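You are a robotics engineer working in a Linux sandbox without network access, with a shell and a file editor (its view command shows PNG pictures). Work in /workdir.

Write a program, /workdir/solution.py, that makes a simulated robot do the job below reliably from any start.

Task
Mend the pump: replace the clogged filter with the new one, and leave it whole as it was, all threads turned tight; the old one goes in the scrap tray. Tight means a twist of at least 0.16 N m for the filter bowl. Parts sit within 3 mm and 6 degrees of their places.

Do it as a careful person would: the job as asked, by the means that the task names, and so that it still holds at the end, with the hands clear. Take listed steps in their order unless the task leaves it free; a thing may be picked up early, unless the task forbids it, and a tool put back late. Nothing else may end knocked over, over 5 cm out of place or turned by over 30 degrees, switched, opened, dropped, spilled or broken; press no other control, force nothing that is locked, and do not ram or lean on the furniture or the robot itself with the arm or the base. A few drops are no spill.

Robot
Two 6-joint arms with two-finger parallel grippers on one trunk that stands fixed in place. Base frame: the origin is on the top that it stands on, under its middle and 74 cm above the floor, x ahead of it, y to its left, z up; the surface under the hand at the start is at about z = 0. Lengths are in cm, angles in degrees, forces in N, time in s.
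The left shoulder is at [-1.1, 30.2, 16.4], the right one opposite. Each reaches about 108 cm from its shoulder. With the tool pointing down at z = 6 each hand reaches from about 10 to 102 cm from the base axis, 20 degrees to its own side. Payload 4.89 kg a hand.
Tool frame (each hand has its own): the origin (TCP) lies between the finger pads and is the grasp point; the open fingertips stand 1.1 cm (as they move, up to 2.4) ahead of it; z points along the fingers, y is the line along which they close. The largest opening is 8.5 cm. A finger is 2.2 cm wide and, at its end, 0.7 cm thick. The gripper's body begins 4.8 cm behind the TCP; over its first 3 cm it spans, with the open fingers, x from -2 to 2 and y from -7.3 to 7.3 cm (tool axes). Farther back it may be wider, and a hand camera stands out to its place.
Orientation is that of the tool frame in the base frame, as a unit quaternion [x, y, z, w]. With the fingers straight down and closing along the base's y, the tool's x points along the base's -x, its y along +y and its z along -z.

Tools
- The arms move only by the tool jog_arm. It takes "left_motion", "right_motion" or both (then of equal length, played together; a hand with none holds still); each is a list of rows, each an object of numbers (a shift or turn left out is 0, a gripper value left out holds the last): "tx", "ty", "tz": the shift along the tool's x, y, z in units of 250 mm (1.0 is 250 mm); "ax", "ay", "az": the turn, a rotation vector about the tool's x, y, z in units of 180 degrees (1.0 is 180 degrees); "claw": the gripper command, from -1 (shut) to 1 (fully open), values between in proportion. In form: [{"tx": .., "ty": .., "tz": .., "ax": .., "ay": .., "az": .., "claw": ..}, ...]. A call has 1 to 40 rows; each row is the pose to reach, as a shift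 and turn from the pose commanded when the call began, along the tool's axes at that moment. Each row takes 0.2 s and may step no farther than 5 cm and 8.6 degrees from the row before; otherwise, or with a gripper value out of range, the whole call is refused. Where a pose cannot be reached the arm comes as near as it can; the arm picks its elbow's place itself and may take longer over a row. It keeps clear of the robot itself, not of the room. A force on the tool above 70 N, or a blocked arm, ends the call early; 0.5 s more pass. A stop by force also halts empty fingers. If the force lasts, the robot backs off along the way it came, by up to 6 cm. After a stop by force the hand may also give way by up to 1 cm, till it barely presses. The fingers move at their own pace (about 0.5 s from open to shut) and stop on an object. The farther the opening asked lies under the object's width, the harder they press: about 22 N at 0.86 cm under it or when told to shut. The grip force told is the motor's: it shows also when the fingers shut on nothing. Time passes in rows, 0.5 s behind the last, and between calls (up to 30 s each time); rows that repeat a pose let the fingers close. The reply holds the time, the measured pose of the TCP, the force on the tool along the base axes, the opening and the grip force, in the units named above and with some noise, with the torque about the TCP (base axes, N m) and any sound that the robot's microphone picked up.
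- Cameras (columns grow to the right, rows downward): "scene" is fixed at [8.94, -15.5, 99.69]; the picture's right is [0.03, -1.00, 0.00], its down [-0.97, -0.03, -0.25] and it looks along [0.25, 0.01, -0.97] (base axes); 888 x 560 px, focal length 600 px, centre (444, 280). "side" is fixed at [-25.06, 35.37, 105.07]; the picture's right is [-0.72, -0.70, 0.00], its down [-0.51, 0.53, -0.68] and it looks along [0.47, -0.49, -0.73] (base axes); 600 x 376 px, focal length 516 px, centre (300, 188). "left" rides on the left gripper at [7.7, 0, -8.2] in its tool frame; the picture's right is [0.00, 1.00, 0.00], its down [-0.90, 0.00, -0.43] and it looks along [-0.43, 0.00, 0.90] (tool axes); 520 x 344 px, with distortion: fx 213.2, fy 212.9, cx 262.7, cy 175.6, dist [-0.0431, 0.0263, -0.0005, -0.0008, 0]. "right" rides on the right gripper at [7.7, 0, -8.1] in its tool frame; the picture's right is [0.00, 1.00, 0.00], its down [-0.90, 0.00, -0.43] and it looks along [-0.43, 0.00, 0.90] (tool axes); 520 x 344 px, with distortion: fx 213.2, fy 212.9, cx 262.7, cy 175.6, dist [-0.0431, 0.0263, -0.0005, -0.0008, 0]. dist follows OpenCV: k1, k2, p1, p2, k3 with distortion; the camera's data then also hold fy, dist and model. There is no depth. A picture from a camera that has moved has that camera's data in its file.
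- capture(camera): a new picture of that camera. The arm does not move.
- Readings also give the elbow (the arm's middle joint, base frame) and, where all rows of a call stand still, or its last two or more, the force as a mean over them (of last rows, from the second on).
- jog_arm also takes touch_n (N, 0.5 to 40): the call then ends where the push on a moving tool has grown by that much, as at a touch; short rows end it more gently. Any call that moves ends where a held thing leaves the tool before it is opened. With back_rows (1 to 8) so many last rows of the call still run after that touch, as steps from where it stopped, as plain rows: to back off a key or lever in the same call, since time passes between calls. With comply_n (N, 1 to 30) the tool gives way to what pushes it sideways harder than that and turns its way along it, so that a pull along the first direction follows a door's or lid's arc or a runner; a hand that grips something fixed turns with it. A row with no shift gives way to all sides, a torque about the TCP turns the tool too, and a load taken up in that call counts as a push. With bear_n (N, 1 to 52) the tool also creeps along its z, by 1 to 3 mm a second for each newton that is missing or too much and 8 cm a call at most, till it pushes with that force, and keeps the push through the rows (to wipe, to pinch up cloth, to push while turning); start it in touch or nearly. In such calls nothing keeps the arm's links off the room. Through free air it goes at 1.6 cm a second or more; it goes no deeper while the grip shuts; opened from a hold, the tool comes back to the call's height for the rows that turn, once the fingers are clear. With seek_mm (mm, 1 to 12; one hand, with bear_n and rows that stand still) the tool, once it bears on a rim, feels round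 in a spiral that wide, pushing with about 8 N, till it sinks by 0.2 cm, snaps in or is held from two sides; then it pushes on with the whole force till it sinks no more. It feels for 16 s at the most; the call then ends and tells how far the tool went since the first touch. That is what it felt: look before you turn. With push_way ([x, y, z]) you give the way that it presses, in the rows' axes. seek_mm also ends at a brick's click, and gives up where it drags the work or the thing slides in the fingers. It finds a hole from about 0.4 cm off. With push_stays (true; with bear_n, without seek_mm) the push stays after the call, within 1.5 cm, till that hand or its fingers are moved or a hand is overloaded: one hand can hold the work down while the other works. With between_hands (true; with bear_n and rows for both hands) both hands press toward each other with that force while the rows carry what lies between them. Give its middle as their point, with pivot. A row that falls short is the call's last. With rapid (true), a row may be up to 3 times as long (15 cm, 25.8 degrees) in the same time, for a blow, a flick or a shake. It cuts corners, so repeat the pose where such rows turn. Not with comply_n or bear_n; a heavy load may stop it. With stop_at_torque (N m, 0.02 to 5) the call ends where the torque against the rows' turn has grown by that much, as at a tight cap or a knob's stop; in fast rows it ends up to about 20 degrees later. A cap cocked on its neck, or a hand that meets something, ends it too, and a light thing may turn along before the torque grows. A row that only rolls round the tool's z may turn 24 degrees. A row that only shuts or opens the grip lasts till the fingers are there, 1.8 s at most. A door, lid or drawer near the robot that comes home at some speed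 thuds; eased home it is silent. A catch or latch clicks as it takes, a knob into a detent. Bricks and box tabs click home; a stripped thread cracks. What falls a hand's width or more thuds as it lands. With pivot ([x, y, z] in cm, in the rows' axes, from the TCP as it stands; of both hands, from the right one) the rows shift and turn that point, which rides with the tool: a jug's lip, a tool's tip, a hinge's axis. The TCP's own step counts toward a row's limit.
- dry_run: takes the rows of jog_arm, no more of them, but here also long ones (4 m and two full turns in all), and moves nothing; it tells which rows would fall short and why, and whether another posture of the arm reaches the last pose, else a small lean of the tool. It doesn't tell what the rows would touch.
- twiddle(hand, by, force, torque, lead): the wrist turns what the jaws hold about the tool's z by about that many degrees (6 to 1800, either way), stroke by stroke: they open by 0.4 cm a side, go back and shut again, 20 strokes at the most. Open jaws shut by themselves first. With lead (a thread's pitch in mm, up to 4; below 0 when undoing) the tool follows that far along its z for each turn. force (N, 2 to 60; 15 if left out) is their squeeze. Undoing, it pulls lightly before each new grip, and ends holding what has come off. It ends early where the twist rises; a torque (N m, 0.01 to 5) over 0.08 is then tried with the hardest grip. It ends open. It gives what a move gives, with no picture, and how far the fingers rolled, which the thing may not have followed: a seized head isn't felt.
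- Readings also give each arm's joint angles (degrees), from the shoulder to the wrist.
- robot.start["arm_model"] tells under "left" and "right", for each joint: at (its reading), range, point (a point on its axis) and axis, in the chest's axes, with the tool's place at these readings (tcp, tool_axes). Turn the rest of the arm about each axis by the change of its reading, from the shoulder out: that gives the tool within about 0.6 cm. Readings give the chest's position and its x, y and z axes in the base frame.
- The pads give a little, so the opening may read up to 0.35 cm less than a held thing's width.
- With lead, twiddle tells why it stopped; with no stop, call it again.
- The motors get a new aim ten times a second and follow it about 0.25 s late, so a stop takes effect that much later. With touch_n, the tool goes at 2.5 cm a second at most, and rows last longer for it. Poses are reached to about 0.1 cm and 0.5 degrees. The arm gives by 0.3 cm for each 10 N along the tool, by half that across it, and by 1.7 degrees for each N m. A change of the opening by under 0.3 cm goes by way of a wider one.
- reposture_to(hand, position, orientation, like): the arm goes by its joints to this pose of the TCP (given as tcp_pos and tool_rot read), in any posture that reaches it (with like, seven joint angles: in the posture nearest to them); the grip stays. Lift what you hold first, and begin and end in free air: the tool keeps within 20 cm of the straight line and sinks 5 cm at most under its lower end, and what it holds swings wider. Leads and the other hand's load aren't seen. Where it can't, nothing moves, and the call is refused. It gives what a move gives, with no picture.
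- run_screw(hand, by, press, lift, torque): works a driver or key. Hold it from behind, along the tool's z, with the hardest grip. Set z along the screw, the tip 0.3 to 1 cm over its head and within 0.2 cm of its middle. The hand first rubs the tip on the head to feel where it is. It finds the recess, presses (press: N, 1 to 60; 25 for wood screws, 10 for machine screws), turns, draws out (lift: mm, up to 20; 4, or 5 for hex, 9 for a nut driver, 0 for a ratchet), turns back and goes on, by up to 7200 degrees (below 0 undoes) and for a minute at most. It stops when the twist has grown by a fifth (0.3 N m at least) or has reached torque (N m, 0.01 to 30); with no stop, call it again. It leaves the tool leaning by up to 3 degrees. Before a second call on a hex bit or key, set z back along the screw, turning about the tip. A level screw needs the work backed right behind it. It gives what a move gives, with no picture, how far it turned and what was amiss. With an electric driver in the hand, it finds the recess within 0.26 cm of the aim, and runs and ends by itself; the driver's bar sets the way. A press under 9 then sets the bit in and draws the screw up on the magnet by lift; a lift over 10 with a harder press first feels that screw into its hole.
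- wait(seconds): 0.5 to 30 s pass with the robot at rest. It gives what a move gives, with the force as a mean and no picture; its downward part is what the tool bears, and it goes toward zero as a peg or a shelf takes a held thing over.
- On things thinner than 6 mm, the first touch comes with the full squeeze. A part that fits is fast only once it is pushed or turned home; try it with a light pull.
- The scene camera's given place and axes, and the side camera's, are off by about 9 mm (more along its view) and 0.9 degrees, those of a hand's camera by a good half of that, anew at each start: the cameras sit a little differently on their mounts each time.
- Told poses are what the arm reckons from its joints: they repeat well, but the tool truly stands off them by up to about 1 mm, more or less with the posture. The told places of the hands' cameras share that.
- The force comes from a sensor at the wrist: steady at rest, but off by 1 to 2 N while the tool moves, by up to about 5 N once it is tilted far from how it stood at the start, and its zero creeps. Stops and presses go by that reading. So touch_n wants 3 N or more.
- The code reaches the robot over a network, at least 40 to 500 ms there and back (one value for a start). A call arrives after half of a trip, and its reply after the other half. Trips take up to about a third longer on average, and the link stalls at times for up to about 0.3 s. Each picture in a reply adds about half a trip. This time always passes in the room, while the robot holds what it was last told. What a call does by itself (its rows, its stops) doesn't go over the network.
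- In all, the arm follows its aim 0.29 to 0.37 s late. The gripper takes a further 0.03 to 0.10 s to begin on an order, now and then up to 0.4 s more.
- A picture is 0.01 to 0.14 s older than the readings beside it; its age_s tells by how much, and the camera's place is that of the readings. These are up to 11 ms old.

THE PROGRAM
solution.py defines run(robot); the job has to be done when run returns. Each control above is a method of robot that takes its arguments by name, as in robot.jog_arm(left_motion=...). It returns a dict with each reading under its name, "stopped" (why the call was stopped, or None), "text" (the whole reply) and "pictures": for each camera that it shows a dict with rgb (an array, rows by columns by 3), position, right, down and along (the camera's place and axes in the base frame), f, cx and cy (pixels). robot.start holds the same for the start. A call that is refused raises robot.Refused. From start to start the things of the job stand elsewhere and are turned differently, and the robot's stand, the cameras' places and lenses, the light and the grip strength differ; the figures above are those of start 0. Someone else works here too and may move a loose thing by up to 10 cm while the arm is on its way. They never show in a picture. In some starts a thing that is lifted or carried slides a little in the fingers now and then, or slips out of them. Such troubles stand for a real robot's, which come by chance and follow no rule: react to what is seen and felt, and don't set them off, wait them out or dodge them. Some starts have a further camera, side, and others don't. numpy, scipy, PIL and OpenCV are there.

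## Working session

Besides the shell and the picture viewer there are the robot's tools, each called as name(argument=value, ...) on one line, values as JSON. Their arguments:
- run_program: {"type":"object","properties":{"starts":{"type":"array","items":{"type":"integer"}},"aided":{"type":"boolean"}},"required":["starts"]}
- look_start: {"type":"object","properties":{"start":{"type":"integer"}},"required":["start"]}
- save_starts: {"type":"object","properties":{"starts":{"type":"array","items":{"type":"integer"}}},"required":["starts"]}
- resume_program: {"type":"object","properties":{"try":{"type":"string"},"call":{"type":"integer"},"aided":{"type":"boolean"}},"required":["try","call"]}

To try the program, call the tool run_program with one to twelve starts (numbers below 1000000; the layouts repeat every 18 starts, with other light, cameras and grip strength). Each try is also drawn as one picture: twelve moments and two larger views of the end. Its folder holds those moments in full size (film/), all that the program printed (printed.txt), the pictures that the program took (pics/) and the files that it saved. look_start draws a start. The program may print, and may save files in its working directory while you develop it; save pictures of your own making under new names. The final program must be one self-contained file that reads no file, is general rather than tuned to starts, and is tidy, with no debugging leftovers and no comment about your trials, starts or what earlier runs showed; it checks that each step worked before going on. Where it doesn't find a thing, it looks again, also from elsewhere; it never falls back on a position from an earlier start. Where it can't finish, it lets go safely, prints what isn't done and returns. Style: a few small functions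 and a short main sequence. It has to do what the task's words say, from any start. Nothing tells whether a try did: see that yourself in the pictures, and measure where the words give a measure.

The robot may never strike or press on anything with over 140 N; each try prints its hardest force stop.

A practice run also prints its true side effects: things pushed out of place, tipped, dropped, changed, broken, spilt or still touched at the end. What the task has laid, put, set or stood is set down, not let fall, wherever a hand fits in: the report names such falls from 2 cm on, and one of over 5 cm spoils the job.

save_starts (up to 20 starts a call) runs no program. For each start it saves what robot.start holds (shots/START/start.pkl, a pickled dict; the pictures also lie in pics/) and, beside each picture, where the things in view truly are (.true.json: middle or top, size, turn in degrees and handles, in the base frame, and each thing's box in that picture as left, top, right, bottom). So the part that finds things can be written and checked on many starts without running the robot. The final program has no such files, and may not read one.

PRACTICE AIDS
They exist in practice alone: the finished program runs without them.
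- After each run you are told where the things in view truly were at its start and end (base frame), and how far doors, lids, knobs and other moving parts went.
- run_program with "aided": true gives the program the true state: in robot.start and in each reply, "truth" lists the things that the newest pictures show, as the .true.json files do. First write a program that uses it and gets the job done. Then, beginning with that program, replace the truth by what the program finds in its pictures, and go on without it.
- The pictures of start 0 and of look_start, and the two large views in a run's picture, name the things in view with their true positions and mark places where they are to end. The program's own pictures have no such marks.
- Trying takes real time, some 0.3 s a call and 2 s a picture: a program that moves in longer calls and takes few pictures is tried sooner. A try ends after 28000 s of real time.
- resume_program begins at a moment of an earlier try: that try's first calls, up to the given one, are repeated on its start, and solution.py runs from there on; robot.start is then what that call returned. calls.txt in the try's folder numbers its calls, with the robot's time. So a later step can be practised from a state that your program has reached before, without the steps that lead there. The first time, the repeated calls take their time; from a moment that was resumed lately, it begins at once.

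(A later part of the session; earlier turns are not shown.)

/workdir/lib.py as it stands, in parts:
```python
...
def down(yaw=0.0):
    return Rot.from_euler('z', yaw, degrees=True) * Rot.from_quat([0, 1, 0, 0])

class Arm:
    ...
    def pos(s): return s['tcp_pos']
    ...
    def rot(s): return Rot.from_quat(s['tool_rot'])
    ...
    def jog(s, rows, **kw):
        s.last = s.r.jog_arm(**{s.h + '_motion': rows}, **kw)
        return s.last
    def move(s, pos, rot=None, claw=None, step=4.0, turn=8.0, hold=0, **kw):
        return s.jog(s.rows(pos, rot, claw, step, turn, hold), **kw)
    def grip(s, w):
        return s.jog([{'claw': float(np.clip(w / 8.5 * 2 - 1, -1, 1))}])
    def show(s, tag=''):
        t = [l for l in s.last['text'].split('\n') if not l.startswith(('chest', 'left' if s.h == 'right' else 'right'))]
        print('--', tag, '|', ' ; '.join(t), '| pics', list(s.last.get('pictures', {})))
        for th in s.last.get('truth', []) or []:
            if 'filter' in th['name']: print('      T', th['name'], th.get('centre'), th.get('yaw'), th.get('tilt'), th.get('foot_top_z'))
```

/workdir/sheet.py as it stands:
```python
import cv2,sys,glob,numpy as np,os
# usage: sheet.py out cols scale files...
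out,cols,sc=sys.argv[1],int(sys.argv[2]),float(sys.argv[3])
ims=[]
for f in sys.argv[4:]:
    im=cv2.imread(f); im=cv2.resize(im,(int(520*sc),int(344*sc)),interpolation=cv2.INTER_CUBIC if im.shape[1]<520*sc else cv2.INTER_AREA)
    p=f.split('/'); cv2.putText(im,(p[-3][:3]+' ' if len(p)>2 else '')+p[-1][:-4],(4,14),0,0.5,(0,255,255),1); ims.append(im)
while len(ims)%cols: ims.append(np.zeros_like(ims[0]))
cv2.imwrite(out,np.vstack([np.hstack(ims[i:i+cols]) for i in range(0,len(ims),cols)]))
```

View /workdir/my/a.png

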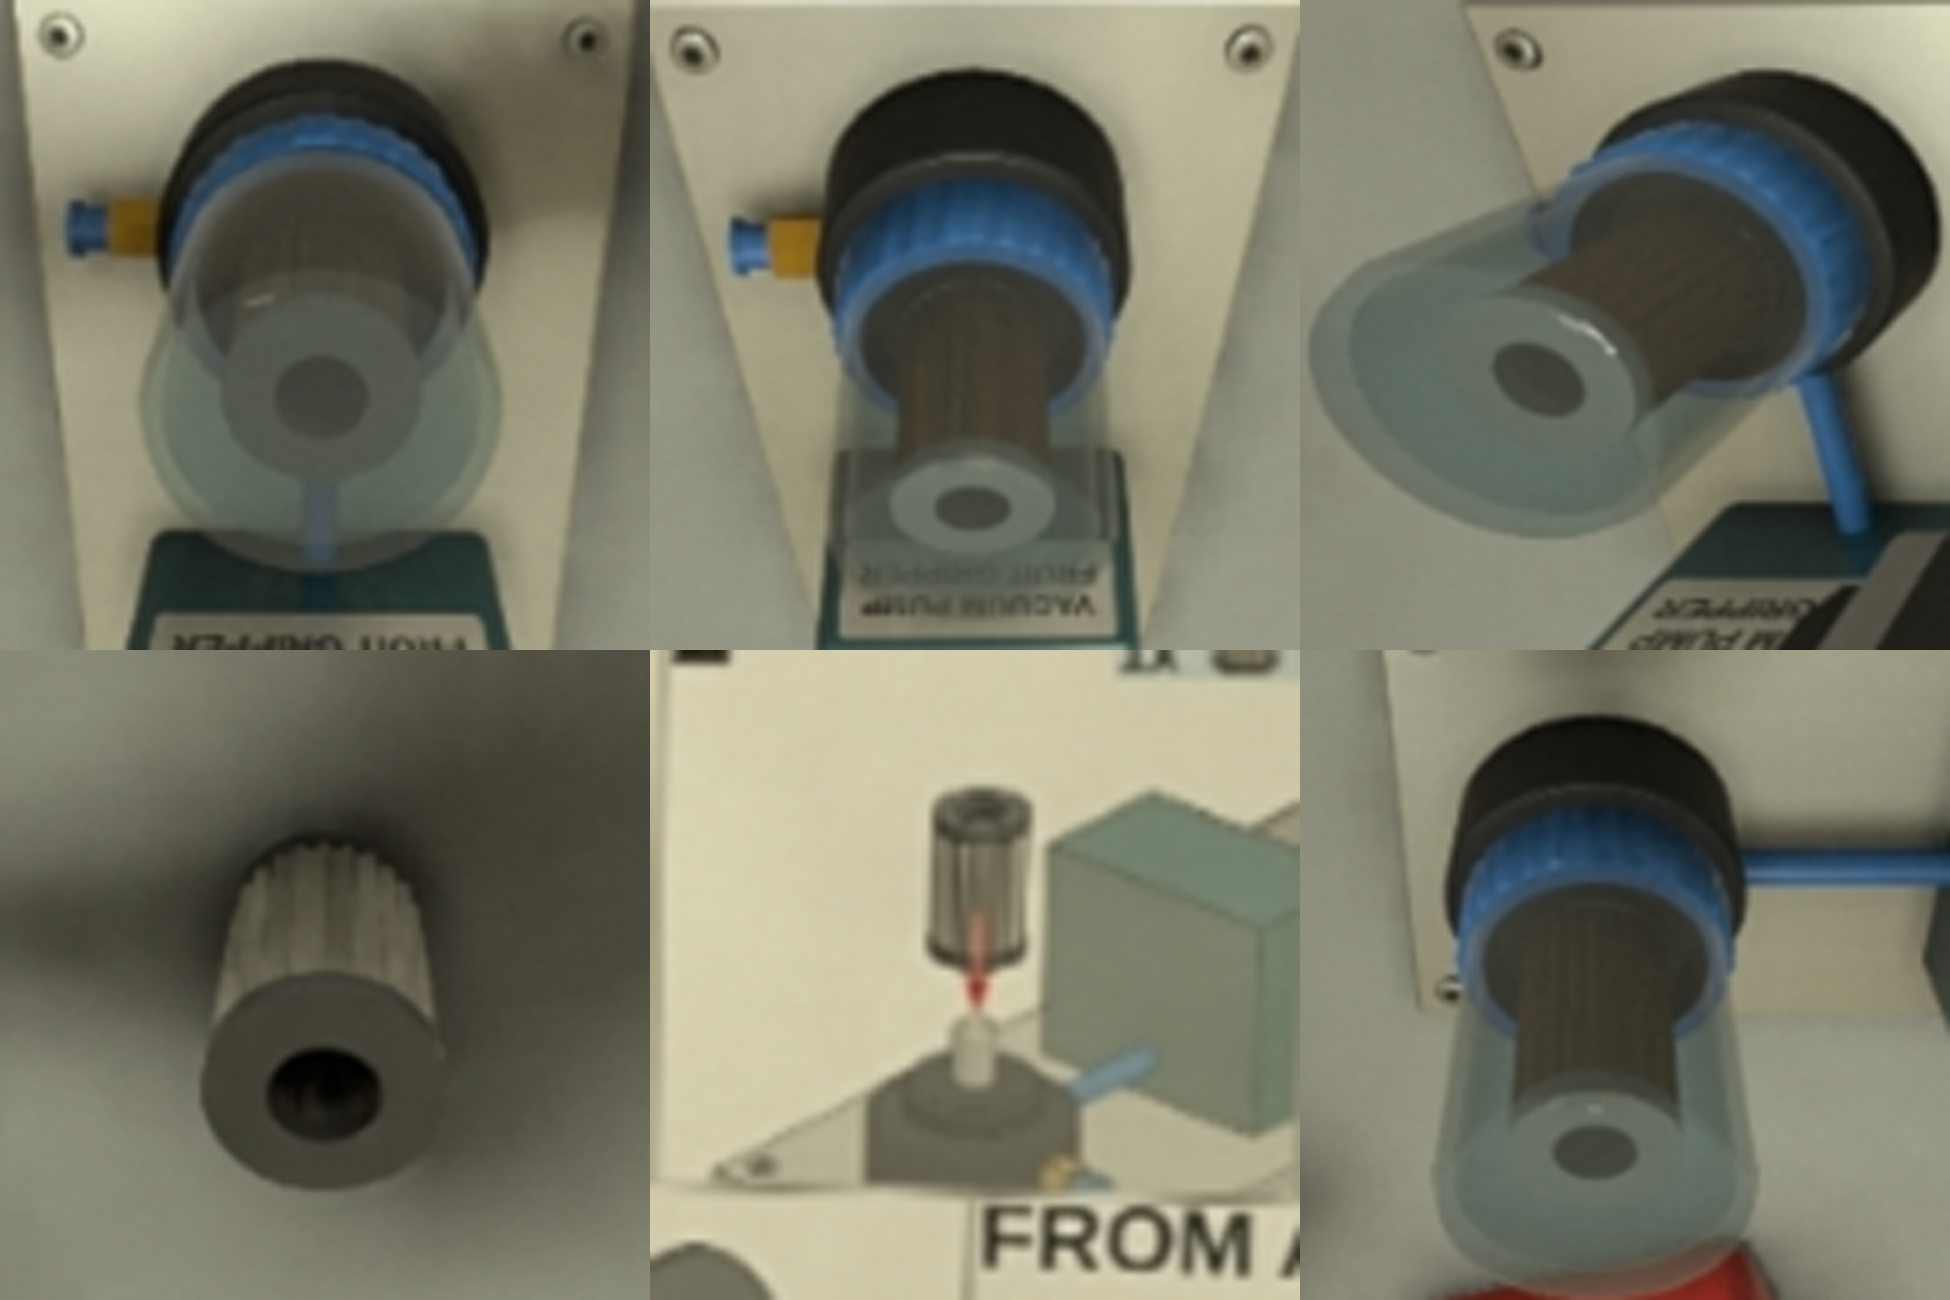

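```bash
cd /workdir; python3 - <<'E'
s=open('lib.py').read()
i=s.index('    def show')
s=s[:i]+'''    def show(s, tag=''):
        skip = ('chest', 'left' if s.h == 'right' else 'right', s.h + '_elbow', s.h + '_joint', s.h + ' joints')
        t = [l.replace(s.h + '_', '') for l in s.last['text'].split('\\n') if not l.startswith(skip)]
        print('--', tag, '|', '; '.join(t), '| yaw %.1f' % s.yaw)
        print('      T', ' '.join(f"{th['name'][:8]} {th.get('centre')} y{th.get('yaw')} t{th.get('tilt')} {th.get('foot_top_z')}" for th in s.last.get('truth', []) or [] if 'filter' in th['name']))
    @property
    def yaw(s):
        x = s.rot.apply([-1, 0, 0]); return np.degrees(np.arctan2(x[1], x[0]))
    def call(s, name, **kw):
        s.last = getattr(s.r, name)(**kw); return s.last
'''
open('lib.py','w').write(s)
E
cat > solution.py <<'E'
import sys, os
sys.path.insert(0, '/workdir')
from lib import *
def run(robot):
    L = Arm(robot, 'left')
    cap = lambda c='left': robot.capture(camera=c)
    L.move([40, -4, 34], down(0))
    L.move([27.5, -16, 20], down(-90), hold=1)
    L.move([27.5, -16, 7.2], down(-90), hold=1); L.show('at'); cap()
    L.grip(0); L.show('grip'); cap()
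    for i in range(3):
        L.jog([{'az': -k * 3 / 180} for k in range(1, 4)] + [{'az': -9 / 180}] * 2); L.show('turn')
    for i in range(5):
        L.jog([{'az': -k * 10 / 180} for k in range(1, 4)] + [{'az': -30 / 180}] * 2); L.show('turn')
    cap()
    L.call('twiddle', hand='left', by=-1080, force=20, lead=-3); L.show('tw'); cap()
E
```

```text
(no output)
```

run_program(starts=[0], aided=true)

```text
start 0: the program ran to its end; ended at 95 s after 17 calls; force stops 0; side effects: none; picture: runs/004_start0/film.png
truly, at the start (base frame, cm): new filter middle [27.6, -3.3, 2.2], turned -149.0 degrees; filter bowl middle [27.5, -16.0, 6.2], turned -90.0 degrees; clogged filter middle [27.5, -16.0, 6.1], turned -90.0 degrees; pump scrap top [29.5, -40.7, 0.4], turned -69.0 degrees; leaflet middle [63.1, -14.3, 13.3], turned -94.0 degrees; safety goggles middle [64.5, -66.0, 3.7], turned -100.0 degrees; scrap tray middle [29.5, -40.7, 1.6], turned -69.0 degrees
truly, at the end (base frame, cm): new filter middle [27.6, -3.3, 2.2], turned -149.0 degrees; filter bowl middle [27.5, -16.0, 6.8], turned -44.0 degrees; clogged filter middle [27.5, -16.0, 6.1], turned -90.0 degrees; pump scrap top [29.5, -40.7, 0.4], turned -69.0 degrees; scrap tray middle [29.5, -40.7, 1.6], turned -69.0 degrees; bolt middle [10.5, 4.0, 0.9], turned -98.0 degrees; safety goggles middle [64.5, -66.0, 3.7], turned -100.0 degrees; leaflet middle [63.1, -14.3, 13.3], turned -94.0 degrees
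7.6, -3.3, 2.2] y-149.0 t0 [0.0, 4.4] filter b [27.5, -16.0, 6.2] y-63.0 t0 [3.0, 9.3] clogged  [27.5, -16.0, 6.1] y-90.0 t0 [3.9, 8.3]
-- turn | time_s: 15.4; tcp_pos: [27.46, -16.03, 7.23]; tool_rot: [0.284, 0.959, -0.002, 0.002]; force: [0.2, 0.3, -0.4]; mean force: [0.25, 0.2, -0.29]; wrist_torque: [-0.03, 0.03, -0.02]; opening: 4.81; finger_force: 21.7 | yaw -33.0
      T new filt [27.6, -3.3, 2.2] y-149.0 t0 [0.0, 4.4] filter b [27.5, -16.0, 6.2] y-33.0 t0 [3.1, 9.4] clogged  [27.5, -16.0, 6.1] y-90.0 t0 [3.9, 8.3]
-- turn | time_s: 17.1; tcp_pos: [27.46, -16.03, 7.25]; tool_rot: [0.026, 1.0, -0.001, 0.003]; force: [0.9, 0.0, -0.5]; mean force: [0.78, -0.1, -0.3]; wrist_torque: [0.01, 0.14, -0.02]; opening: 4.81; finger_force: 21.5 | yaw -3.0
      T new filt [27.6, -3.3, 2.2] y-149.0 t0 [0.0, 4.4] filter b [27.5, -16.0, 6.2] y-3.0 t0 [3.1, 9.4] clogged  [27.5, -16.0, 6.1] y-90.0 t0 [3.9, 8.3]
-- turn | time_s: 18.8; tcp_pos: [27.46, -16.03, 7.28]; tool_rot: [-0.234, 0.972, -0.001, 0.002]; force: [-0.3, 0.6, 2.8]; mean force: [-0.39, 0.56, 2.47]; wrist_torque: [0.04, 0.02, -0.05]; opening: 4.81; finger_force: 21.2 | yaw 27.1
      T new filt [27.6, -3.3, 2.2] y-149.0 t0 [0.0, 4.4] filter b [27.5, -16.0, 6.3] y27.0 t0 [3.1, 9.4] clogged  [27.5, -16.0, 6.1] y-90.0 t0 [3.9, 8.3]
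-- turn | time_s: 20.4; tcp_pos: [27.45, -16.03, 7.3]; tool_rot: [-0.478, 0.878, -0.001, 0.002]; force: [-0.2, 0.2, 2.0]; mean force: [-0.25, 0.07, 2.09]; wrist_torque: [0.08, 0.07, -0.04]; opening: 4.81; finger_force: 21.9 | yaw 57.1
      T new filt [27.6, -3.3, 2.2] y-149.0 t0 [0.0, 4.4] filter b [27.5, -16.0, 6.3] y57.0 t0 [3.1, 9.4] clogged  [27.5, -16.0, 6.1] y-90.0 t0 [3.9, 8.3]
-- turn | time_s: 22.1; tcp_pos: [27.44, -16.05, 7.32]; tool_rot: [-0.688, 0.725, -0.001, 0.001]; force: [0.0, 0.0, 2.4]; mean force: [-0.21, -0.01, 2.67]; wrist_torque: [0.13, 0.05, -0.03]; opening: 4.81; finger_force: 21.8 | yaw 87.0
      T new filt [27.6, -3.3, 2.2] y-149.0 t0 [0.0, 4.4] filter b [27.5, -16.0, 6.3] y87.0 t0 [3.2, 9.5] clogged  [27.5, -16.0, 6.1] y-90.0 t0 [3.9, 8.3]
-- tw | time_s: 94.8; tcp_pos: [27.5, -16.05, 7.95]; tool_rot: [0.052, 0.999, 0.0, 0.003]; force: [0.0, 0.0, -0.5]; mean force: [0.13, -0.03, -0.62]; wrist_torque: [0.03, 0.01, 0.0]; opening: 7.13; finger_force: 0.1; fingers rolled: -627.0; strokes: 6 | yaw -6.0
      T new filt [27.6, -3.3, 2.2] y-149.0 t0 [0.0, 4.4] filter b [27.5, -16.0, 6.8] y-44.0 t0 [3.6, 9.9] clogged  [27.5, -16.0, 6.1] y-90.0 t0 [3.9, 8.3]
```

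```bash
cd /workdir; cat $(ls -d runs/* | tail -1)/printed.txt
```

```text
-- at | time_s: 6.7; tcp_pos: [27.53, -16.03, 7.18]; tool_rot: [0.707, 0.708, -0.001, 0.002]; force: [0.2, -0.5, -0.2]; wrist_torque: [0.08, 0.02, 0.02]; opening: 8.53; finger_force: 0.0 | yaw -89.9
      T new filt [27.6, -3.3, 2.2] y-149.0 t0 [0.0, 4.4] filter b [27.5, -16.0, 6.2] y-90.0 t0 [3.0, 9.3] clogged  [27.5, -16.0, 6.1] y-90.0 t0 [3.9, 8.3]
-- grip | time_s: 8.6; tcp_pos: [27.45, -16.04, 7.18]; tool_rot: [0.707, 0.708, -0.002, 0.002]; force: [2.0, -0.2, -0.3]; mean force: [-0.05, -0.55, 0.12]; wrist_torque: [0.03, 0.44, 0.05]; opening: 4.81; finger_force: 22.0 | yaw -89.9
      T new filt [27.6, -3.3, 2.2] y-149.0 t0 [0.0, 4.4] filter b [27.5, -16.0, 6.2] y-90.0 t0 [3.0, 9.3] clogged  [27.5, -16.0, 6.1] y-90.0 t0 [3.9, 8.3]
-- turn | time_s: 10.4; tcp_pos: [27.46, -16.04, 7.19]; tool_rot: [0.653, 0.757, -0.002, 0.002]; force: [0.3, -0.8, -0.2]; mean force: [-0.05, -0.64, -0.09]; wrist_torque: [0.13, 0.08, -0.26]; opening: 4.81; finger_force: 21.3 | yaw -81.6
      T new filt [27.6, -3.3, 2.2] y-149.0 t0 [0.0, 4.4] filter b [27.5, -16.0, 6.2] y-82.0 t0 [3.0, 9.3] clogged  [27.5, -16.0, 6.1] y-90.0 t0 [3.9, 8.3]
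-- turn | time_s: 12.1; tcp_pos: [27.46, -16.04, 7.2]; tool_rot: [0.591, 0.807, -0.002, 0.002]; force: [1.2, 0.3, -1.0]; mean force: [0.87, -0.14, -0.63]; wrist_torque: [-0.01, 0.16, -0.16]; opening: 4.81; finger_force: 20.9 | yaw -72.4
      T new filt [27.6, -3.3, 2.2] y-149.0 t0 [0.0, 4.4] filter b [27.5, -16.0, 6.2] y-73.0 t0 [3.0, 9.3] clogged  [27.5, -16.0, 6.1] y-90.0 t0 [3.9, 8.3]
-- turn | time_s: 13.7; tcp_pos: [27.46, -16.03, 7.2]; tool_rot: [0.523, 0.852, -0.002, 0.002]; force: [-0.2, -0.3, -0.7]; mean force: [-0.12, -0.42, -0.74]; wrist_torque: [0.04, -0.05, -0.04]; opening: 4.81; finger_force: 21.6 | yaw -63.1
      T new filt [27.6, -3.3, 2.2] y-149.0 t0 [0.0, 4.4] filter b [27.5, -16.0, 6.2] y-63.0 t0 [3.0, 9.3] clogged  [27.5, -16.0, 6.1] y-90.0 t0 [3.9, 8.3]
-- turn | time_s: 15.4; tcp_pos: [27.46, -16.03, 7.23]; tool_rot: [0.284, 0.959, -0.002, 0.002]; force: [0.2, 0.3, -0.4]; mean force: [0.25, 0.2, -0.29]; wrist_torque: [-0.03, 0.03, -0.02]; opening: 4.81; finger_force: 21.7 | yaw -33.0
      T new filt [27.6, -3.3, 2.2] y-149.0 t0 [0.0, 4.4] filter b [27.5, -16.0, 6.2] y-33.0 t0 [3.1, 9.4] clogged  [27.5, -16.0, 6.1] y-90.0 t0 [3.9, 8.3]
-- turn | time_s: 17.1; tcp_pos: [27.46, -16.03, 7.25]; tool_rot: [0.026, 1.0, -0.001, 0.003]; force: [0.9, 0.0, -0.5]; mean force: [0.78, -0.1, -0.3]; wrist_torque: [0.01, 0.14, -0.02]; opening: 4.81; finger_force: 21.5 | yaw -3.0
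      T new filt [27.6, -3.3, 2.2] y-149.0 t0 [0.0, 4.4] filter b [27.5, -16.0, 6.2] y-3.0 t0 [3.1, 9.4] clogged  [27.5, -16.0, 6.1] y-90.0 t0 [3.9, 8.3]
-- turn | time_s: 18.8; tcp_pos: [27.46, -16.03, 7.28]; tool_rot: [-0.234, 0.972, -0.001, 0.002]; force: [-0.3, 0.6, 2.8]; mean force: [-0.39, 0.56, 2.47]; wrist_torque: [0.04, 0.02, -0.05]; opening: 4.81; finger_force: 21.2 | yaw 27.1
      T new filt [27.6, -3.3, 2.2] y-149.0 t0 [0.0, 4.4] filter b [27.5, -16.0, 6.3] y27.0 t0 [3.1, 9.4] clogged  [27.5, -16.0, 6.1] y-90.0 t0 [3.9, 8.3]
-- turn | time_s: 20.4; tcp_pos: [27.45, -16.03, 7.3]; tool_rot: [-0.478, 0.878, -0.001, 0.002]; force: [-0.2, 0.2, 2.0]; mean force: [-0.25, 0.07, 2.09]; wrist_torque: [0.08, 0.07, -0.04]; opening: 4.81; finger_force: 21.9 | yaw 57.1
      T new filt [27.6, -3.3, 2.2] y-149.0 t0 [0.0, 4.4] filter b [27.5, -16.0, 6.3] y57.0 t0 [3.1, 9.4] clogged  [27.5, -16.0, 6.1] y-90.0 t0 [3.9, 8.3]
-- turn | time_s: 22.1; tcp_pos: [27.44, -16.05, 7.32]; tool_rot: [-0.688, 0.725, -0.001, 0.001]; force: [0.0, 0.0, 2.4]; mean force: [-0.21, -0.01, 2.67]; wrist_torque: [0.13, 0.05, -0.03]; opening: 4.81; finger_force: 21.8 | yaw 87.0
      T new filt [27.6, -3.3, 2.2] y-149.0 t0 [0.0, 4.4] filter b [27.5, -16.0, 6.3] y87.0 t0 [3.2, 9.5] clogged  [27.5, -16.0, 6.1] y-90.0 t0 [3.9, 8.3]
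-- tw | time_s: 94.8; tcp_pos: [27.5, -16.05, 7.95]; tool_rot: [0.052, 0.999, 0.0, 0.003]; force: [0.0, 0.0, -0.5]; mean force: [0.13, -0.03, -0.62]; wrist_torque: [0.03, 0.01, 0.0]; opening: 7.13; finger_force: 0.1; fingers rolled: -627.0; strokes: 6 | yaw -6.0
      T new filt [27.6, -3.3, 2.2] y-149.0 t0 [0.0, 4.4] filter b [27.5, -16.0, 6.8] y-44.0 t0 [3.6, 9.9] clogged  [27.5, -16.0, 6.1] y-90.0 t0 [3.9, 8.3]
```

```bash
cd /workdir; cat > solution.py <<'E'
import sys, os
sys.path.insert(0, '/workdir')
from lib import *
def roll(L, deg, lead=0.3, step=20, **kw):
    n = int(np.ceil(abs(deg) / step))
    return L.jog([{'az': deg * k / n / 180, 'tz': lead * deg / 360 * k / n / 25} for k in range(1, n + 1)], **kw)
def run(robot):
    L = Arm(robot, 'left')
    cap = lambda c='left': robot.capture(camera=c)
    L.move([40, -4, 34], down(0))
    L.move([27.5, -16, 20], down(-90), hold=1)
    roll(L, 110, 0)
    L.move([27.5, -16, 7.2], down(-200), hold=1); L.show('at')
    for s in range(4):
        L.grip(0); L.show('grip')
        for i in range(3):
            roll(L, -90); L.show('turn')
            z = L.pos[2]
            L.jog([{'tz': -0.1 * k / 25} for k in range(1, 6)], touch_n=6); L.show('pull')
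            if not L.last['stopped']: break
            L.move([*L.pos[:2], z]); L.show('back')
        else:
            L.grip(6.5); roll(L, 270, 0); continue
        break
    cap()
    L.move(L.pos + [0, 0, 7], step=1); L.show('lifted'); cap()
    L.move(L.pos, down(-90)); cap()
    L.move([27.5, -10, 14], down(-90)); cap()
    L.move([40, 8, 14], down(0)); cap()
    L.move([40, 8, 5.5], down(0)); L.show('low')
    L.move([40, 8, 3], down(0), step=0.2, touch_n=4); L.show('down'); cap()
    L.grip(8.5); L.show('open'); cap()
    L.move([40, 8, 16], down(0)); cap()
    L.move([27.5, -16, 16], down(0)); cap()
    L.move([27.5, -16, 7.2], down(0)); cap()
    L.grip(0); L.show('grip old'); cap()
    for i in range(5):
        L.move(L.pos + [0, 0, 0.4], step=0.2, hold=2); L.show('pull')
    L.move([27.5, -16, 14], down(0)); cap()
    L.move([38, 0, 14], down(0)); L.move([38, 0, 4.5], down(0));
    L.move([38, 0, 2], down(0), step=0.2, touch_n=4); L.show('down'); L.grip(8.5); L.move([38, 0, 14], down(0)); cap()
    L.move([27.5, -16, 14], down(0)); cap()
    L.move([27.5, -16, 8], down(0)); cap()
    L.move([22, -16, 10], down(0)); cap()
E
cat > last.sh <<'E'
cat $(ls -d /workdir/runs/* | tail -1)/printed.txt
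E
```

```text
(no output)
```

run_program(starts=[0], aided=true)

```text
start 0: the program ran to its end; ended at 104 s after 78 calls; force stops 0; side effects: none; picture: runs/005_start0/film.png
truly, at the start (base frame, cm): new filter middle [27.6, -3.3, 2.2], turned -149.0 degrees; filter bowl middle [27.5, -16.0, 6.2], turned -90.0 degrees; clogged filter middle [27.5, -16.0, 6.1], turned -90.0 degrees; pump scrap top [29.5, -40.7, 0.4], turned -69.0 degrees; leaflet middle [63.1, -14.3, 13.3], turned -94.0 degrees; safety goggles middle [64.5, -66.0, 3.7], turned -100.0 degrees; scrap tray middle [29.5, -40.7, 1.6], turned -69.0 degrees
truly, at the end (base frame, cm): new filter middle [27.6, -3.3, 2.2], turned -149.0 degrees; filter bowl middle [40.1, 8.4, 3.2], turned -74.0 degrees; clogged filter middle [38.0, 0.1, 2.2], turned -100.0 degrees; pump scrap top [29.5, -40.7, 0.4], turned -69.0 degrees; bolt middle [10.5, 4.0, 0.9], turned -98.0 degrees; scrap tray middle [29.5, -40.7, 1.6], turned -69.0 degrees; safety goggles middle [64.5, -66.0, 3.7], turned -100.0 degrees; leaflet middle [63.1, -14.3, 13.3], turned -94.0 degrees
gged  [27.5, -16.0, 6.1] y-90.0 t0 [3.9, 8.3]
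-- pull | time_s: 83.9; tcp_pos: [27.5, -16.07, 7.59]; tool_rot: [0.001, 1.0, -0.002, -0.001]; force: [0.0, -0.6, -0.8]; mean force: [-0.08, -0.49, -0.81]; wrist_torque: [0.09, -0.01, -0.01]; opening: 2.81; finger_force: 22.0 | yaw -0.1
      T new filt [27.6, -3.3, 2.2] y-149.0 t0 [0.0, 4.4] filter b [40.1, 8.0, 3.2] y-70.0 t0 [0.0, 6.3] clogged  [27.5, -16.0, 6.5] y-90.0 t0 [4.3, 8.7]
-- pull | time_s: 85.6; tcp_pos: [27.48, -16.06, 7.98]; tool_rot: [0.001, 1.0, -0.002, -0.001]; force: [0.1, -0.1, -0.8]; mean force: [-0.19, -0.09, -0.85]; wrist_torque: [0.03, 0.02, 0.01]; opening: 2.81; finger_force: 21.9 | yaw -0.1
      T new filt [27.6, -3.3, 2.2] y-149.0 t0 [0.0, 4.4] filter b [40.1, 8.0, 3.2] y-70.0 t0 [0.0, 6.3] clogged  [27.5, -16.0, 6.9] y-90.0 t0 [4.7, 9.1]
-- pull | time_s: 87.3; tcp_pos: [27.49, -16.06, 8.38]; tool_rot: [0.001, 1.0, -0.002, -0.001]; force: [-0.1, -0.2, -0.9]; mean force: [-0.21, -0.25, -0.75]; wrist_torque: [0.07, -0.03, 0.0]; opening: 2.81; finger_force: 21.7 | yaw -0.1
      T new filt [27.6, -3.3, 2.2] y-149.0 t0 [0.0, 4.4] filter b [40.1, 8.0, 3.2] y-70.0 t0 [0.0, 6.3] clogged  [27.5, -16.0, 7.3] y-90.0 t0 [5.1, 9.5]
-- pull | time_s: 89.0; tcp_pos: [27.5, -16.07, 8.75]; tool_rot: [0.001, 1.0, -0.002, -0.001]; force: [0.0, -0.4, -1.4]; mean force: [-0.12, -0.3, -1.47]; wrist_torque: [0.09, 0.01, 0.02]; opening: 2.81; finger_force: 21.6 | yaw -0.1
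      T new filt [27.6, -3.3, 2.2] y-149.0 t0 [0.0, 4.4] filter b [40.1, 8.0, 3.2] y-70.0 t0 [0.0, 6.3] clogged  [27.5, -16.0, 7.7] y-90.0 t0 [5.5, 9.9]
-- pull | time_s: 90.6; tcp_pos: [27.5, -16.05, 9.2]; tool_rot: [0.001, 1.0, -0.002, -0.001]; force: [0.2, -0.4, -0.7]; mean force: [0.21, -0.34, -1.04]; wrist_torque: [0.09, 0.02, -0.01]; opening: 2.81; finger_force: 21.4 | yaw -0.1
      T new filt [27.6, -3.3, 2.2] y-149.0 t0 [0.0, 4.4] filter b [40.1, 8.0, 3.2] y-70.0 t0 [0.0, 6.3] clogged  [27.5, -16.0, 8.1] y-90.0 t0 [5.9, 10.3]
-- down | time_s: 97.1; tcp_pos: [38.01, -0.01, 3.25]; tool_rot: [0.001, 1.0, 0.002, 0.001]; force: [0.4, -0.1, 0.4]; wrist_torque: [0.04, 0.07, 0.0]; opening: 2.75; finger_force: 21.6; stopped in row 9 (left hand): the force on the tool changed by as much as was asked; the commanded pose now lies on the row's line, as far along as the tool got | yaw -0.1
      T new filt [27.6, -3.3, 2.2] y-149.0 t0 [0.0, 4.4] filter b [40.1, 8.0, 3.2] y-70.0 t0 [0.0, 6.3] clogged  [38.0, 0.0, 2.2] y-100.0 t0 [0.0, 4.4]
```

```bash
cd /workdir; sh last.sh | sed -e 's/tool_rot: [^;]*; //; s/new filt[^f]*//' | cut -c1-330; python3 sheet.py my/a.png 4 0.95 $(ls $(ls -d runs/* | tail -1)/pics/*left.png | tail -n +2)
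```

```text
-- at | time_s: 8.5; tcp_pos: [27.52, -15.94, 7.14]; force: [0.2, -0.6, -0.1]; wrist_torque: [0.1, 0.03, 0.01]; opening: 8.53; finger_force: 0.1 | yaw 160.2
      T filter b [27.5, -16.0, 6.2] y-90.0 t0 [3.0, 9.3] clogged  [27.5, -16.0, 6.1] y-90.0 t0 [3.9, 8.3]
-- grip | time_s: 10.4; tcp_pos: [27.5, -16.05, 7.32]; force: [-0.6, -0.4, 2.5]; mean force: [-0.66, -0.53, 1.76]; wrist_torque: [0.1, 0.04, 0.02]; opening: 4.89; finger_force: 21.6 | yaw 160.2
      T filter b [27.5, -16.0, 6.2] y-90.0 t0 [3.0, 9.3] clogged  [27.5, -16.0, 6.1] y-90.0 t0 [3.9, 8.3]
-- turn | time_s: 12.2; tcp_pos: [27.44, -16.01, 7.37]; force: [-0.7, 0.7, 2.5]; wrist_torque: [-0.05, 0.01, -0.04]; opening: 4.89; finger_force: 21.3 | yaw -110.1
      T filter b [27.5, -16.0, 6.2] y0.0 t0 [3.1, 9.4] clogged  [27.5, -16.0, 6.1] y-90.0 t0 [3.9, 8.3]
-- pull | time_s: 13.8; tcp_pos: [27.44, -16.01, 7.37]; force: [-0.5, 0.0, -1.1]; wrist_torque: [0.06, -0.03, -0.05]; opening: 4.89; finger_force: 21.5; stopped in row 5 (left hand): the force on the tool changed by as much as was asked; the commanded pose now lies on the row's line, as far along as the tool got | yaw -110.0
      T filter b [27.5, -16.0, 6.2] y0.0 t0 [3.1, 9.4] clogged  [27.5, -16.0, 6.1] y-90.0 t0 [3.9, 8.3]
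-- back | time_s: 14.7; tcp_pos: [27.44, -16.01, 7.37]; force: [-0.3, 0.1, -0.8]; mean force: [-0.26, 0.02, -1.12]; wrist_torque: [0.0, -0.04, -0.04]; opening: 4.89; finger_force: 21.0 | yaw -110.0
      T filter b [27.5, -16.0, 6.2] y0.0 t0 [3.1, 9.4] clogged  [27.5, -16.0, 6.1] y-90.0 t0 [3.9, 8.3]
-- turn | time_s: 16.4; tcp_pos: [27.41, -16.02, 7.46]; force: [-2.9, 0.2, -0.3]; wrist_torque: [0.02, 0.09, -0.04]; opening: 4.89; finger_force: 21.2 | yaw -19.5
      T filter b [27.5, -16.0, 6.3] y90.0 t0 [3.2, 9.5] clogged  [27.5, -16.0, 6.1] y-90.0 t0 [3.9, 8.3]
-- pull | time_s: 17.8; tcp_pos: [27.41, -16.02, 7.46]; force: [0.3, 0.0, -1.4]; wrist_torque: [0.05, 0.16, 0.0]; opening: 4.89; finger_force: 21.5; stopped in row 4 (left hand): the force on the tool changed by as much as was asked; the commanded pose now lies on the row's line, as far along as the tool got | yaw -19.3
      T filter b [27.5, -16.0, 6.3] y90.0 t0 [3.2, 9.5] clogged  [27.5, -16.0, 6.1] y-90.0 t0 [3.9, 8.3]
-- back | time_s: 18.6; tcp_pos: [27.41, -16.02, 7.46]; force: [-3.1, 0.2, -0.3]; mean force: [-1.92, 0.11, -0.63]; wrist_torque: [0.02, 0.06, 0.02]; opening: 4.89; finger_force: 21.5 | yaw -19.8
      T filter b [27.5, -16.0, 6.3] y90.0 t0 [3.2, 9.5] clogged  [27.5, -16.0, 6.1] y-90.0 t0 [3.9, 8.3]
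-- turn | time_s: 20.3; tcp_pos: [27.44, -16.06, 7.54]; force: [-3.4, -3.7, -1.4]; wrist_torque: [0.13, -0.03, -0.04]; opening: 4.89; finger_force: 21.5 | yaw 69.9
      T filter b [27.5, -16.0, 6.4] y180.0 t0 [3.2, 9.6] clogged  [27.5, -16.0, 6.1] y-90.0 t0 [3.9, 8.3]
-- pull | time_s: 21.8; tcp_pos: [27.44, -16.06, 7.54]; force: [-0.5, -0.6, -1.2]; wrist_torque: [0.07, 0.02, -0.03]; opening: 4.89; finger_force: 21.6; stopped in row 5 (left hand): the force on the tool changed by as much as was asked; the commanded pose now lies on the row's line, as far along as the tool got | yaw 69.9
      T filter b [27.5, -16.0, 6.4] y180.0 t0 [3.2, 9.5] clogged  [27.5, -16.0, 6.1] y-90.0 t0 [3.9, 8.3]
-- back | time_s: 22.6; tcp_pos: [27.44, -16.06, 7.54]; force: [-2.7, -4.2, -1.0]; mean force: [-1.74, -2.72, -1.01]; wrist_torque: [0.1, 0.03, -0.03]; opening: 4.89; finger_force: 21.9 | yaw 69.9
      T filter b [27.5, -16.0, 6.4] y180.0 t0 [3.2, 9.6] clogged  [27.5, -16.0, 6.1] y-90.0 t0 [3.9, 8.3]
-- grip | time_s: 29.3; tcp_pos: [27.49, -16.08, 7.57]; force: [-0.1, 0.3, -0.6]; mean force: [-0.02, -0.22, -0.51]; wrist_torque: [-0.05, -0.01, 0.01]; opening: 4.89; finger_force: 22.1 | yaw 160.2
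      T filter b [27.5, -16.0, 6.4] y180.0 t0 [3.2, 9.5] clogged  [27.5, -16.0, 6.1] y-90.0 t0 [3.9, 8.3]
-- turn | time_s: 31.0; tcp_pos: [27.47, -15.99, 7.64]; force: [-0.5, 0.3, -0.6]; wrist_torque: [0.02, 0.01, -0.06]; opening: 4.89; finger_force: 22.0 | yaw -109.8
      T filter b [27.5, -16.0, 6.5] y-90.0 t0 [3.3, 9.6] clogged  [27.5, -16.0, 6.1] y-90.0 t0 [3.9, 8.3]
-- pull | time_s: 32.4; tcp_pos: [27.47, -15.99, 7.64]; force: [0.0, 0.7, -0.5]; wrist_torque: [0.01, 0.06, -0.02]; opening: 4.89; finger_force: 21.5; stopped in row 5 (left hand): the force on the tool changed by as much as was asked; the commanded pose now lies on the row's line, as far along as the tool got | yaw -109.8
      T filter b [27.5, -16.0, 6.5] y-90.0 t0 [3.3, 9.6] clogged  [27.5, -16.0, 6.1] y-90.0 t0 [3.9, 8.3]
-- back | time_s: 33.3; tcp_pos: [27.47, -15.99, 7.64]; force: [0.4, 0.0, -0.4]; mean force: [0.16, 0.2, -0.59]; wrist_torque: [0.05, 0.08, -0.02]; opening: 4.89; finger_force: 21.5 | yaw -109.8
      T filter b [27.5, -16.0, 6.5] y-90.0 t0 [3.3, 9.6] clogged  [27.5, -16.0, 6.1] y-90.0 t0 [3.9, 8.3]
-- turn | time_s: 35.0; tcp_pos: [27.42, -16.0, 7.71]; force: [-3.6, -0.7, -0.3]; wrist_torque: [0.1, 0.01, -0.05]; opening: 4.89; finger_force: 21.9 | yaw -19.7
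      T filter b [27.5, -16.0, 6.5] y0.0 t0 [3.4, 9.7] clogged  [27.5, -16.0, 6.1] y-90.0 t0 [3.9, 8.3]
-- pull | time_s: 36.4; tcp_pos: [27.42, -16.01, 7.71]; force: [-0.3, -0.4, -1.5]; wrist_torque: [0.07, 0.06, 0.0]; opening: 4.89; finger_force: 22.4; stopped in row 4 (left hand): the force on the tool changed by as much as was asked; the commanded pose now lies on the row's line, as far along as the tool got | yaw -19.6
      T filter b [27.5, -16.0, 6.5] y0.0 t0 [3.4, 9.7] clogged  [27.5, -16.0, 6.1] y-90.0 t0 [3.9, 8.3]
-- back | time_s: 37.2; tcp_pos: [27.42, -16.01, 7.71]; force: [-3.0, -0.2, -1.1]; mean force: [-2.18, -0.33, -1.11]; wrist_torque: [0.08, 0.08, 0.03]; opening: 4.89; finger_force: 22.3 | yaw -19.6
      T filter b [27.5, -16.0, 6.5] y0.0 t0 [3.4, 9.7] clogged  [27.5, -16.0, 6.1] y-90.0 t0 [3.9, 8.3]
-- turn | time_s: 39.1; tcp_pos: [27.45, -16.07, 7.78]; force: [-2.8, -3.3, -1.0]; wrist_torque: [-0.01, -0.01, -0.04]; opening: 4.89; finger_force: 22.1 | yaw 70.0
      T filter b [27.5, -16.0, 6.6] y90.0 t0 [3.5, 9.8] clogged  [27.5, -16.0, 6.1] y-90.0 t0 [3.9, 8.3]
-- pull | time_s: 40.6; tcp_pos: [27.45, -16.07, 7.78]; force: [0.0, -0.1, -1.3]; wrist_torque: [-0.05, 0.04, -0.04]; opening: 4.89; finger_force: 22.2; stopped in row 5 (left hand): the force on the tool changed by as much as was asked; the commanded pose now lies on the row's line, as far along as the tool got | yaw 70.0
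      T filter b [27.5, -16.0, 6.6] y90.0 t0 [3.5, 9.8] clogged  [27.5, -16.0, 6.1] y-90.0 t0 [3.9, 8.3]
-- back | time_s: 41.5; tcp_pos: [27.45, -16.06, 7.78]; force: [-2.8, -3.5, -1.1]; mean force: [-1.84, -2.27, -1.13]; wrist_torque: [-0.03, 0.02, -0.03]; opening: 4.89; finger_force: 21.8 | yaw 70.0
      T filter b [27.5, -16.0, 6.6] y90.0 t0 [3.5, 9.8] clogged  [27.5, -16.0, 6.1] y-90.0 t0 [3.9, 8.3]
-- grip | time_s: 48.2; tcp_pos: [27.56, -16.08, 7.79]; force: [0.3, -3.8, -0.6]; mean force: [0.25, -2.67, -0.48]; wrist_torque: [0.04, 0.02, 0.03]; opening: 4.89; finger_force: 21.6 | yaw 160.0
      T filter b [27.5, -16.0, 6.6] y90.0 t0 [3.5, 9.8] clogged  [27.5, -16.0, 6.1] y-90.0 t0 [3.9, 8.3]
-- turn | time_s: 49.9; tcp_pos: [27.48, -15.95, 7.85]; force: [-0.5, 4.7, 0.9]; wrist_torque: [-0.07, 0.03, -0.04]; opening: 4.89; finger_force: 21.9 | yaw -109.7
      T filter b [27.5, -16.0, 6.7] y180.0 t0 [3.5, 9.9] clogged  [27.5, -16.0, 6.1] y-90.0 t0 [3.9, 8.3]
-- pull | time_s: 51.4; tcp_pos: [27.48, -15.95, 7.85]; force: [-0.3, 0.6, -0.7]; wrist_torque: [0.03, 0.01, 0.0]; opening: 4.89; finger_force: 21.7; stopped in row 5 (left hand): the force on the tool changed by as much as was asked; the commanded pose now lies on the row's line, as far along as the tool got | yaw -109.5
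      T filter b [27.5, -16.0, 6.7] y-180.0 t0 [3.5, 9.8] clogged  [27.5, -16.0, 6.1] y-90.0 t0 [3.9, 8.3]
-- back | time_s: 52.3; tcp_pos: [27.48, -15.95, 7.85]; force: [-0.7, 4.3, 0.2]; mean force: [-0.67, 3.15, 0.0]; wrist_torque: [0.0, -0.04, 0.02]; opening: 4.89; finger_force: 22.6 | yaw -109.6
      T filter b [27.5, -16.0, 6.7] y-180.0 t0 [3.5, 9.9] clogged  [27.5, -16.0, 6.1] y-90.0 t0 [3.9, 8.3]
-- turn | time_s: 54.2; tcp_pos: [27.34, -16.0, 7.96]; force: [-2.8, 0.2, -0.7]; wrist_torque: [0.07, 0.24, -0.03]; opening: 4.89; finger_force: 21.2 | yaw -19.9
      T filter b [27.5, -16.0, 6.8] y-90.0 t0 [3.6, 9.9] clogged  [27.5, -16.0, 6.1] y-90.0 t0 [3.9, 8.3]
-- pull | time_s: 55.7; tcp_pos: [27.35, -16.0, 7.96]; force: [-3.7, 0.0, -1.3]; wrist_torque: [0.11, 0.04, 0.01]; opening: 4.89; finger_force: 21.3; stopped in row 4 (left hand): the force on the tool changed by as much as was asked; the commanded pose now lies on the row's line, as far along as the tool got | yaw -19.9
      T filter b [27.5, -16.0, 6.8] y-90.0 t0 [3.6, 9.9] clogged  [27.5, -16.0, 6.1] y-90.0 t0 [3.9, 8.3]
-- back | time_s: 56.5; tcp_pos: [27.35, -16.0, 7.96]; force: [-3.6, -0.2, -1.4]; mean force: [-3.81, 0.17, -1.47]; wrist_torque: [0.14, 0.04, 0.02]; opening: 4.89; finger_force: 21.0 | yaw -19.9
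      T filter b [27.5, -16.0, 6.8] y-90.0 t0 [3.6, 9.9] clogged  [27.5, -16.0, 6.1] y-90.0 t0 [3.9, 8.3]
-- turn | time_s: 58.2; tcp_pos: [27.48, -16.1, 8.06]; force: [-3.3, -3.4, -1.6]; wrist_torque: [-0.1, 0.07, 0.02]; opening: 4.89; finger_force: 22.0 | yaw 70.2
      T filter b [27.5, -16.0, 6.9] y0.0 t0 [3.7, 10.1] clogged  [27.5, -16.0, 6.1] y-90.0 t0 [3.9, 8.3]
-- pull | time_s: 59.9; tcp_pos: [27.5, -16.01, 8.53]; force: [0.0, 0.0, -1.4]; wrist_torque: [0.02, 0.01, 0.0]; opening: 4.89; finger_force: 21.9 | yaw 70.2
      T filter b [27.6, -15.9, 7.4] y0.0 t0 [4.2, 10.5] clogged  [27.5, -16.0, 6.1] y-90.0 t0 [3.9, 8.3]
-- lifted | time_s: 62.0; tcp_pos: [27.5, -16.05, 15.57]; force: [-0.5, -0.1, -1.1]; wrist_torque: [0.02, -0.07, -0.02]; opening: 4.89; finger_force: 20.8 | yaw 70.2
      T filter b [27.6, -15.9, 14.4] y0.0 t0 [11.2, 17.5] clogged  [27.5, -16.0, 6.1] y-90.0 t0 [3.9, 8.3]
-- low | time_s: 72.6; tcp_pos: [40.08, 7.96, 5.46]; force: [0.0, -0.6, -0.6]; wrist_torque: [0.09, 0.01, 0.02]; opening: 4.89; finger_force: 21.8 | yaw 0.1
      T filter b [40.2, 8.0, 4.3] y-70.0 t0 [1.2, 7.5] clogged  [27.5, -16.0, 6.1] y-90.0 t0 [3.9, 8.3]
-- down | time_s: 74.9; tcp_pos: [40.03, 7.94, 4.33]; force: [-0.5, 0.1, 0.0]; wrist_torque: [0.02, -0.07, 0.01]; opening: 4.89; finger_force: 21.7; stopped in row 9 (left hand): the force on the tool changed by as much as was asked; the commanded pose now lies on the row's line, as far along as the tool got | yaw 0.1
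      T filter b [40.1, 8.0, 3.2] y-70.0 t0 [0.0, 6.3] clogged  [27.5, -16.0, 6.1] y-90.0 t0 [3.9, 8.3]
-- open | time_s: 76.0; tcp_pos: [40.03, 7.94, 4.33]; force: [-0.1, 0.2, -0.3]; mean force: [-0.43, 0.14, -0.09]; wrist_torque: [-0.02, -0.01, 0.01]; opening: 8.48; finger_force: 0.0 | yaw 0.1
      T filter b [40.1, 8.0, 3.2] y-70.0 t0 [0.0, 6.3] clogged  [27.5, -16.0, 6.1] y-90.0 t0 [3.9, 8.3]
-- grip old | time_s: 82.2; tcp_pos: [27.49, -16.06, 7.22]; force: [-0.2, 0.1, 0.0]; mean force: [-0.06, 0.02, -0.15]; wrist_torque: [0.01, -0.02, 0.0]; opening: 2.81; finger_force: 21.7 | yaw -0.1
      T filter b [40.1, 8.0, 3.2] y-70.0 t0 [0.0, 6.3] clogged  [27.5, -16.0, 6.1] y-90.0 t0 [3.9, 8.3]
-- pull | time_s: 83.9; tcp_pos: [27.5, -16.07, 7.59]; force: [0.0, -0.6, -0.8]; mean force: [-0.08, -0.49, -0.81]; wrist_torque: [0.09, -0.01, -0.01]; opening: 2.81; finger_force: 22.0 | yaw -0.1
      T filter b [40.1, 8.0, 3.2] y-70.0 t0 [0.0, 6.3] clogged  [27.5, -16.0, 6.5] y-90.0 t0 [4.3, 8.7]
-- pull | time_s: 85.6; tcp_pos: [27.48, -16.06, 7.98]; force: [0.1, -0.1, -0.8]; mean force: [-0.19, -0.09, -0.85]; wrist_torque: [0.03, 0.02, 0.01]; opening: 2.81; finger_force: 21.9 | yaw -0.1
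      T filter b [40.1, 8.0, 3.2] y-70.0 t0 [0.0, 6.3] clogged  [27.5, -16.0, 6.9] y-90.0 t0 [4.7, 9.1]
-- pull | time_s: 87.3; tcp_pos: [27.49, -16.06, 8.38]; force: [-0.1, -0.2, -0.9]; mean force: [-0.21, -0.25, -0.75]; wrist_torque: [0.07, -0.03, 0.0]; opening: 2.81; finger_force: 21.7 | yaw -0.1
      T filter b [40.1, 8.0, 3.2] y-70.0 t0 [0.0, 6.3] clogged  [27.5, -16.0, 7.3] y-90.0 t0 [5.1, 9.5]
-- pull | time_s: 89.0; tcp_pos: [27.5, -16.07, 8.75]; force: [0.0, -0.4, -1.4]; mean force: [-0.12, -0.3, -1.47]; wrist_torque: [0.09, 0.01, 0.02]; opening: 2.81; finger_force: 21.6 | yaw -0.1
      T filter b [40.1, 8.0, 3.2] y-70.0 t0 [0.0, 6.3] clogged  [27.5, -16.0, 7.7] y-90.0 t0 [5.5, 9.9]
-- pull | time_s: 90.6; tcp_pos: [27.5, -16.05, 9.2]; force: [0.2, -0.4, -0.7]; mean force: [0.21, -0.34, -1.04]; wrist_torque: [0.09, 0.02, -0.01]; opening: 2.81; finger_force: 21.4 | yaw -0.1
      T filter b [40.1, 8.0, 3.2] y-70.0 t0 [0.0, 6.3] clogged  [27.5, -16.0, 8.1] y-90.0 t0 [5.9, 10.3]
-- down | time_s: 97.1; tcp_pos: [38.01, -0.01, 3.25]; force: [0.4, -0.1, 0.4]; wrist_torque: [0.04, 0.07, 0.0]; opening: 2.75; finger_force: 21.6; stopped in row 9 (left hand): the force on the tool changed by as much as was asked; the commanded pose now lies on the row's line, as far along as the tool got | yaw -0.1
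      T filter b [40.1, 8.0, 3.2] y-70.0 t0 [0.0, 6.3] clogged  [38.0, 0.0, 2.2] y-100.0 t0 [0.0, 4.4]
```

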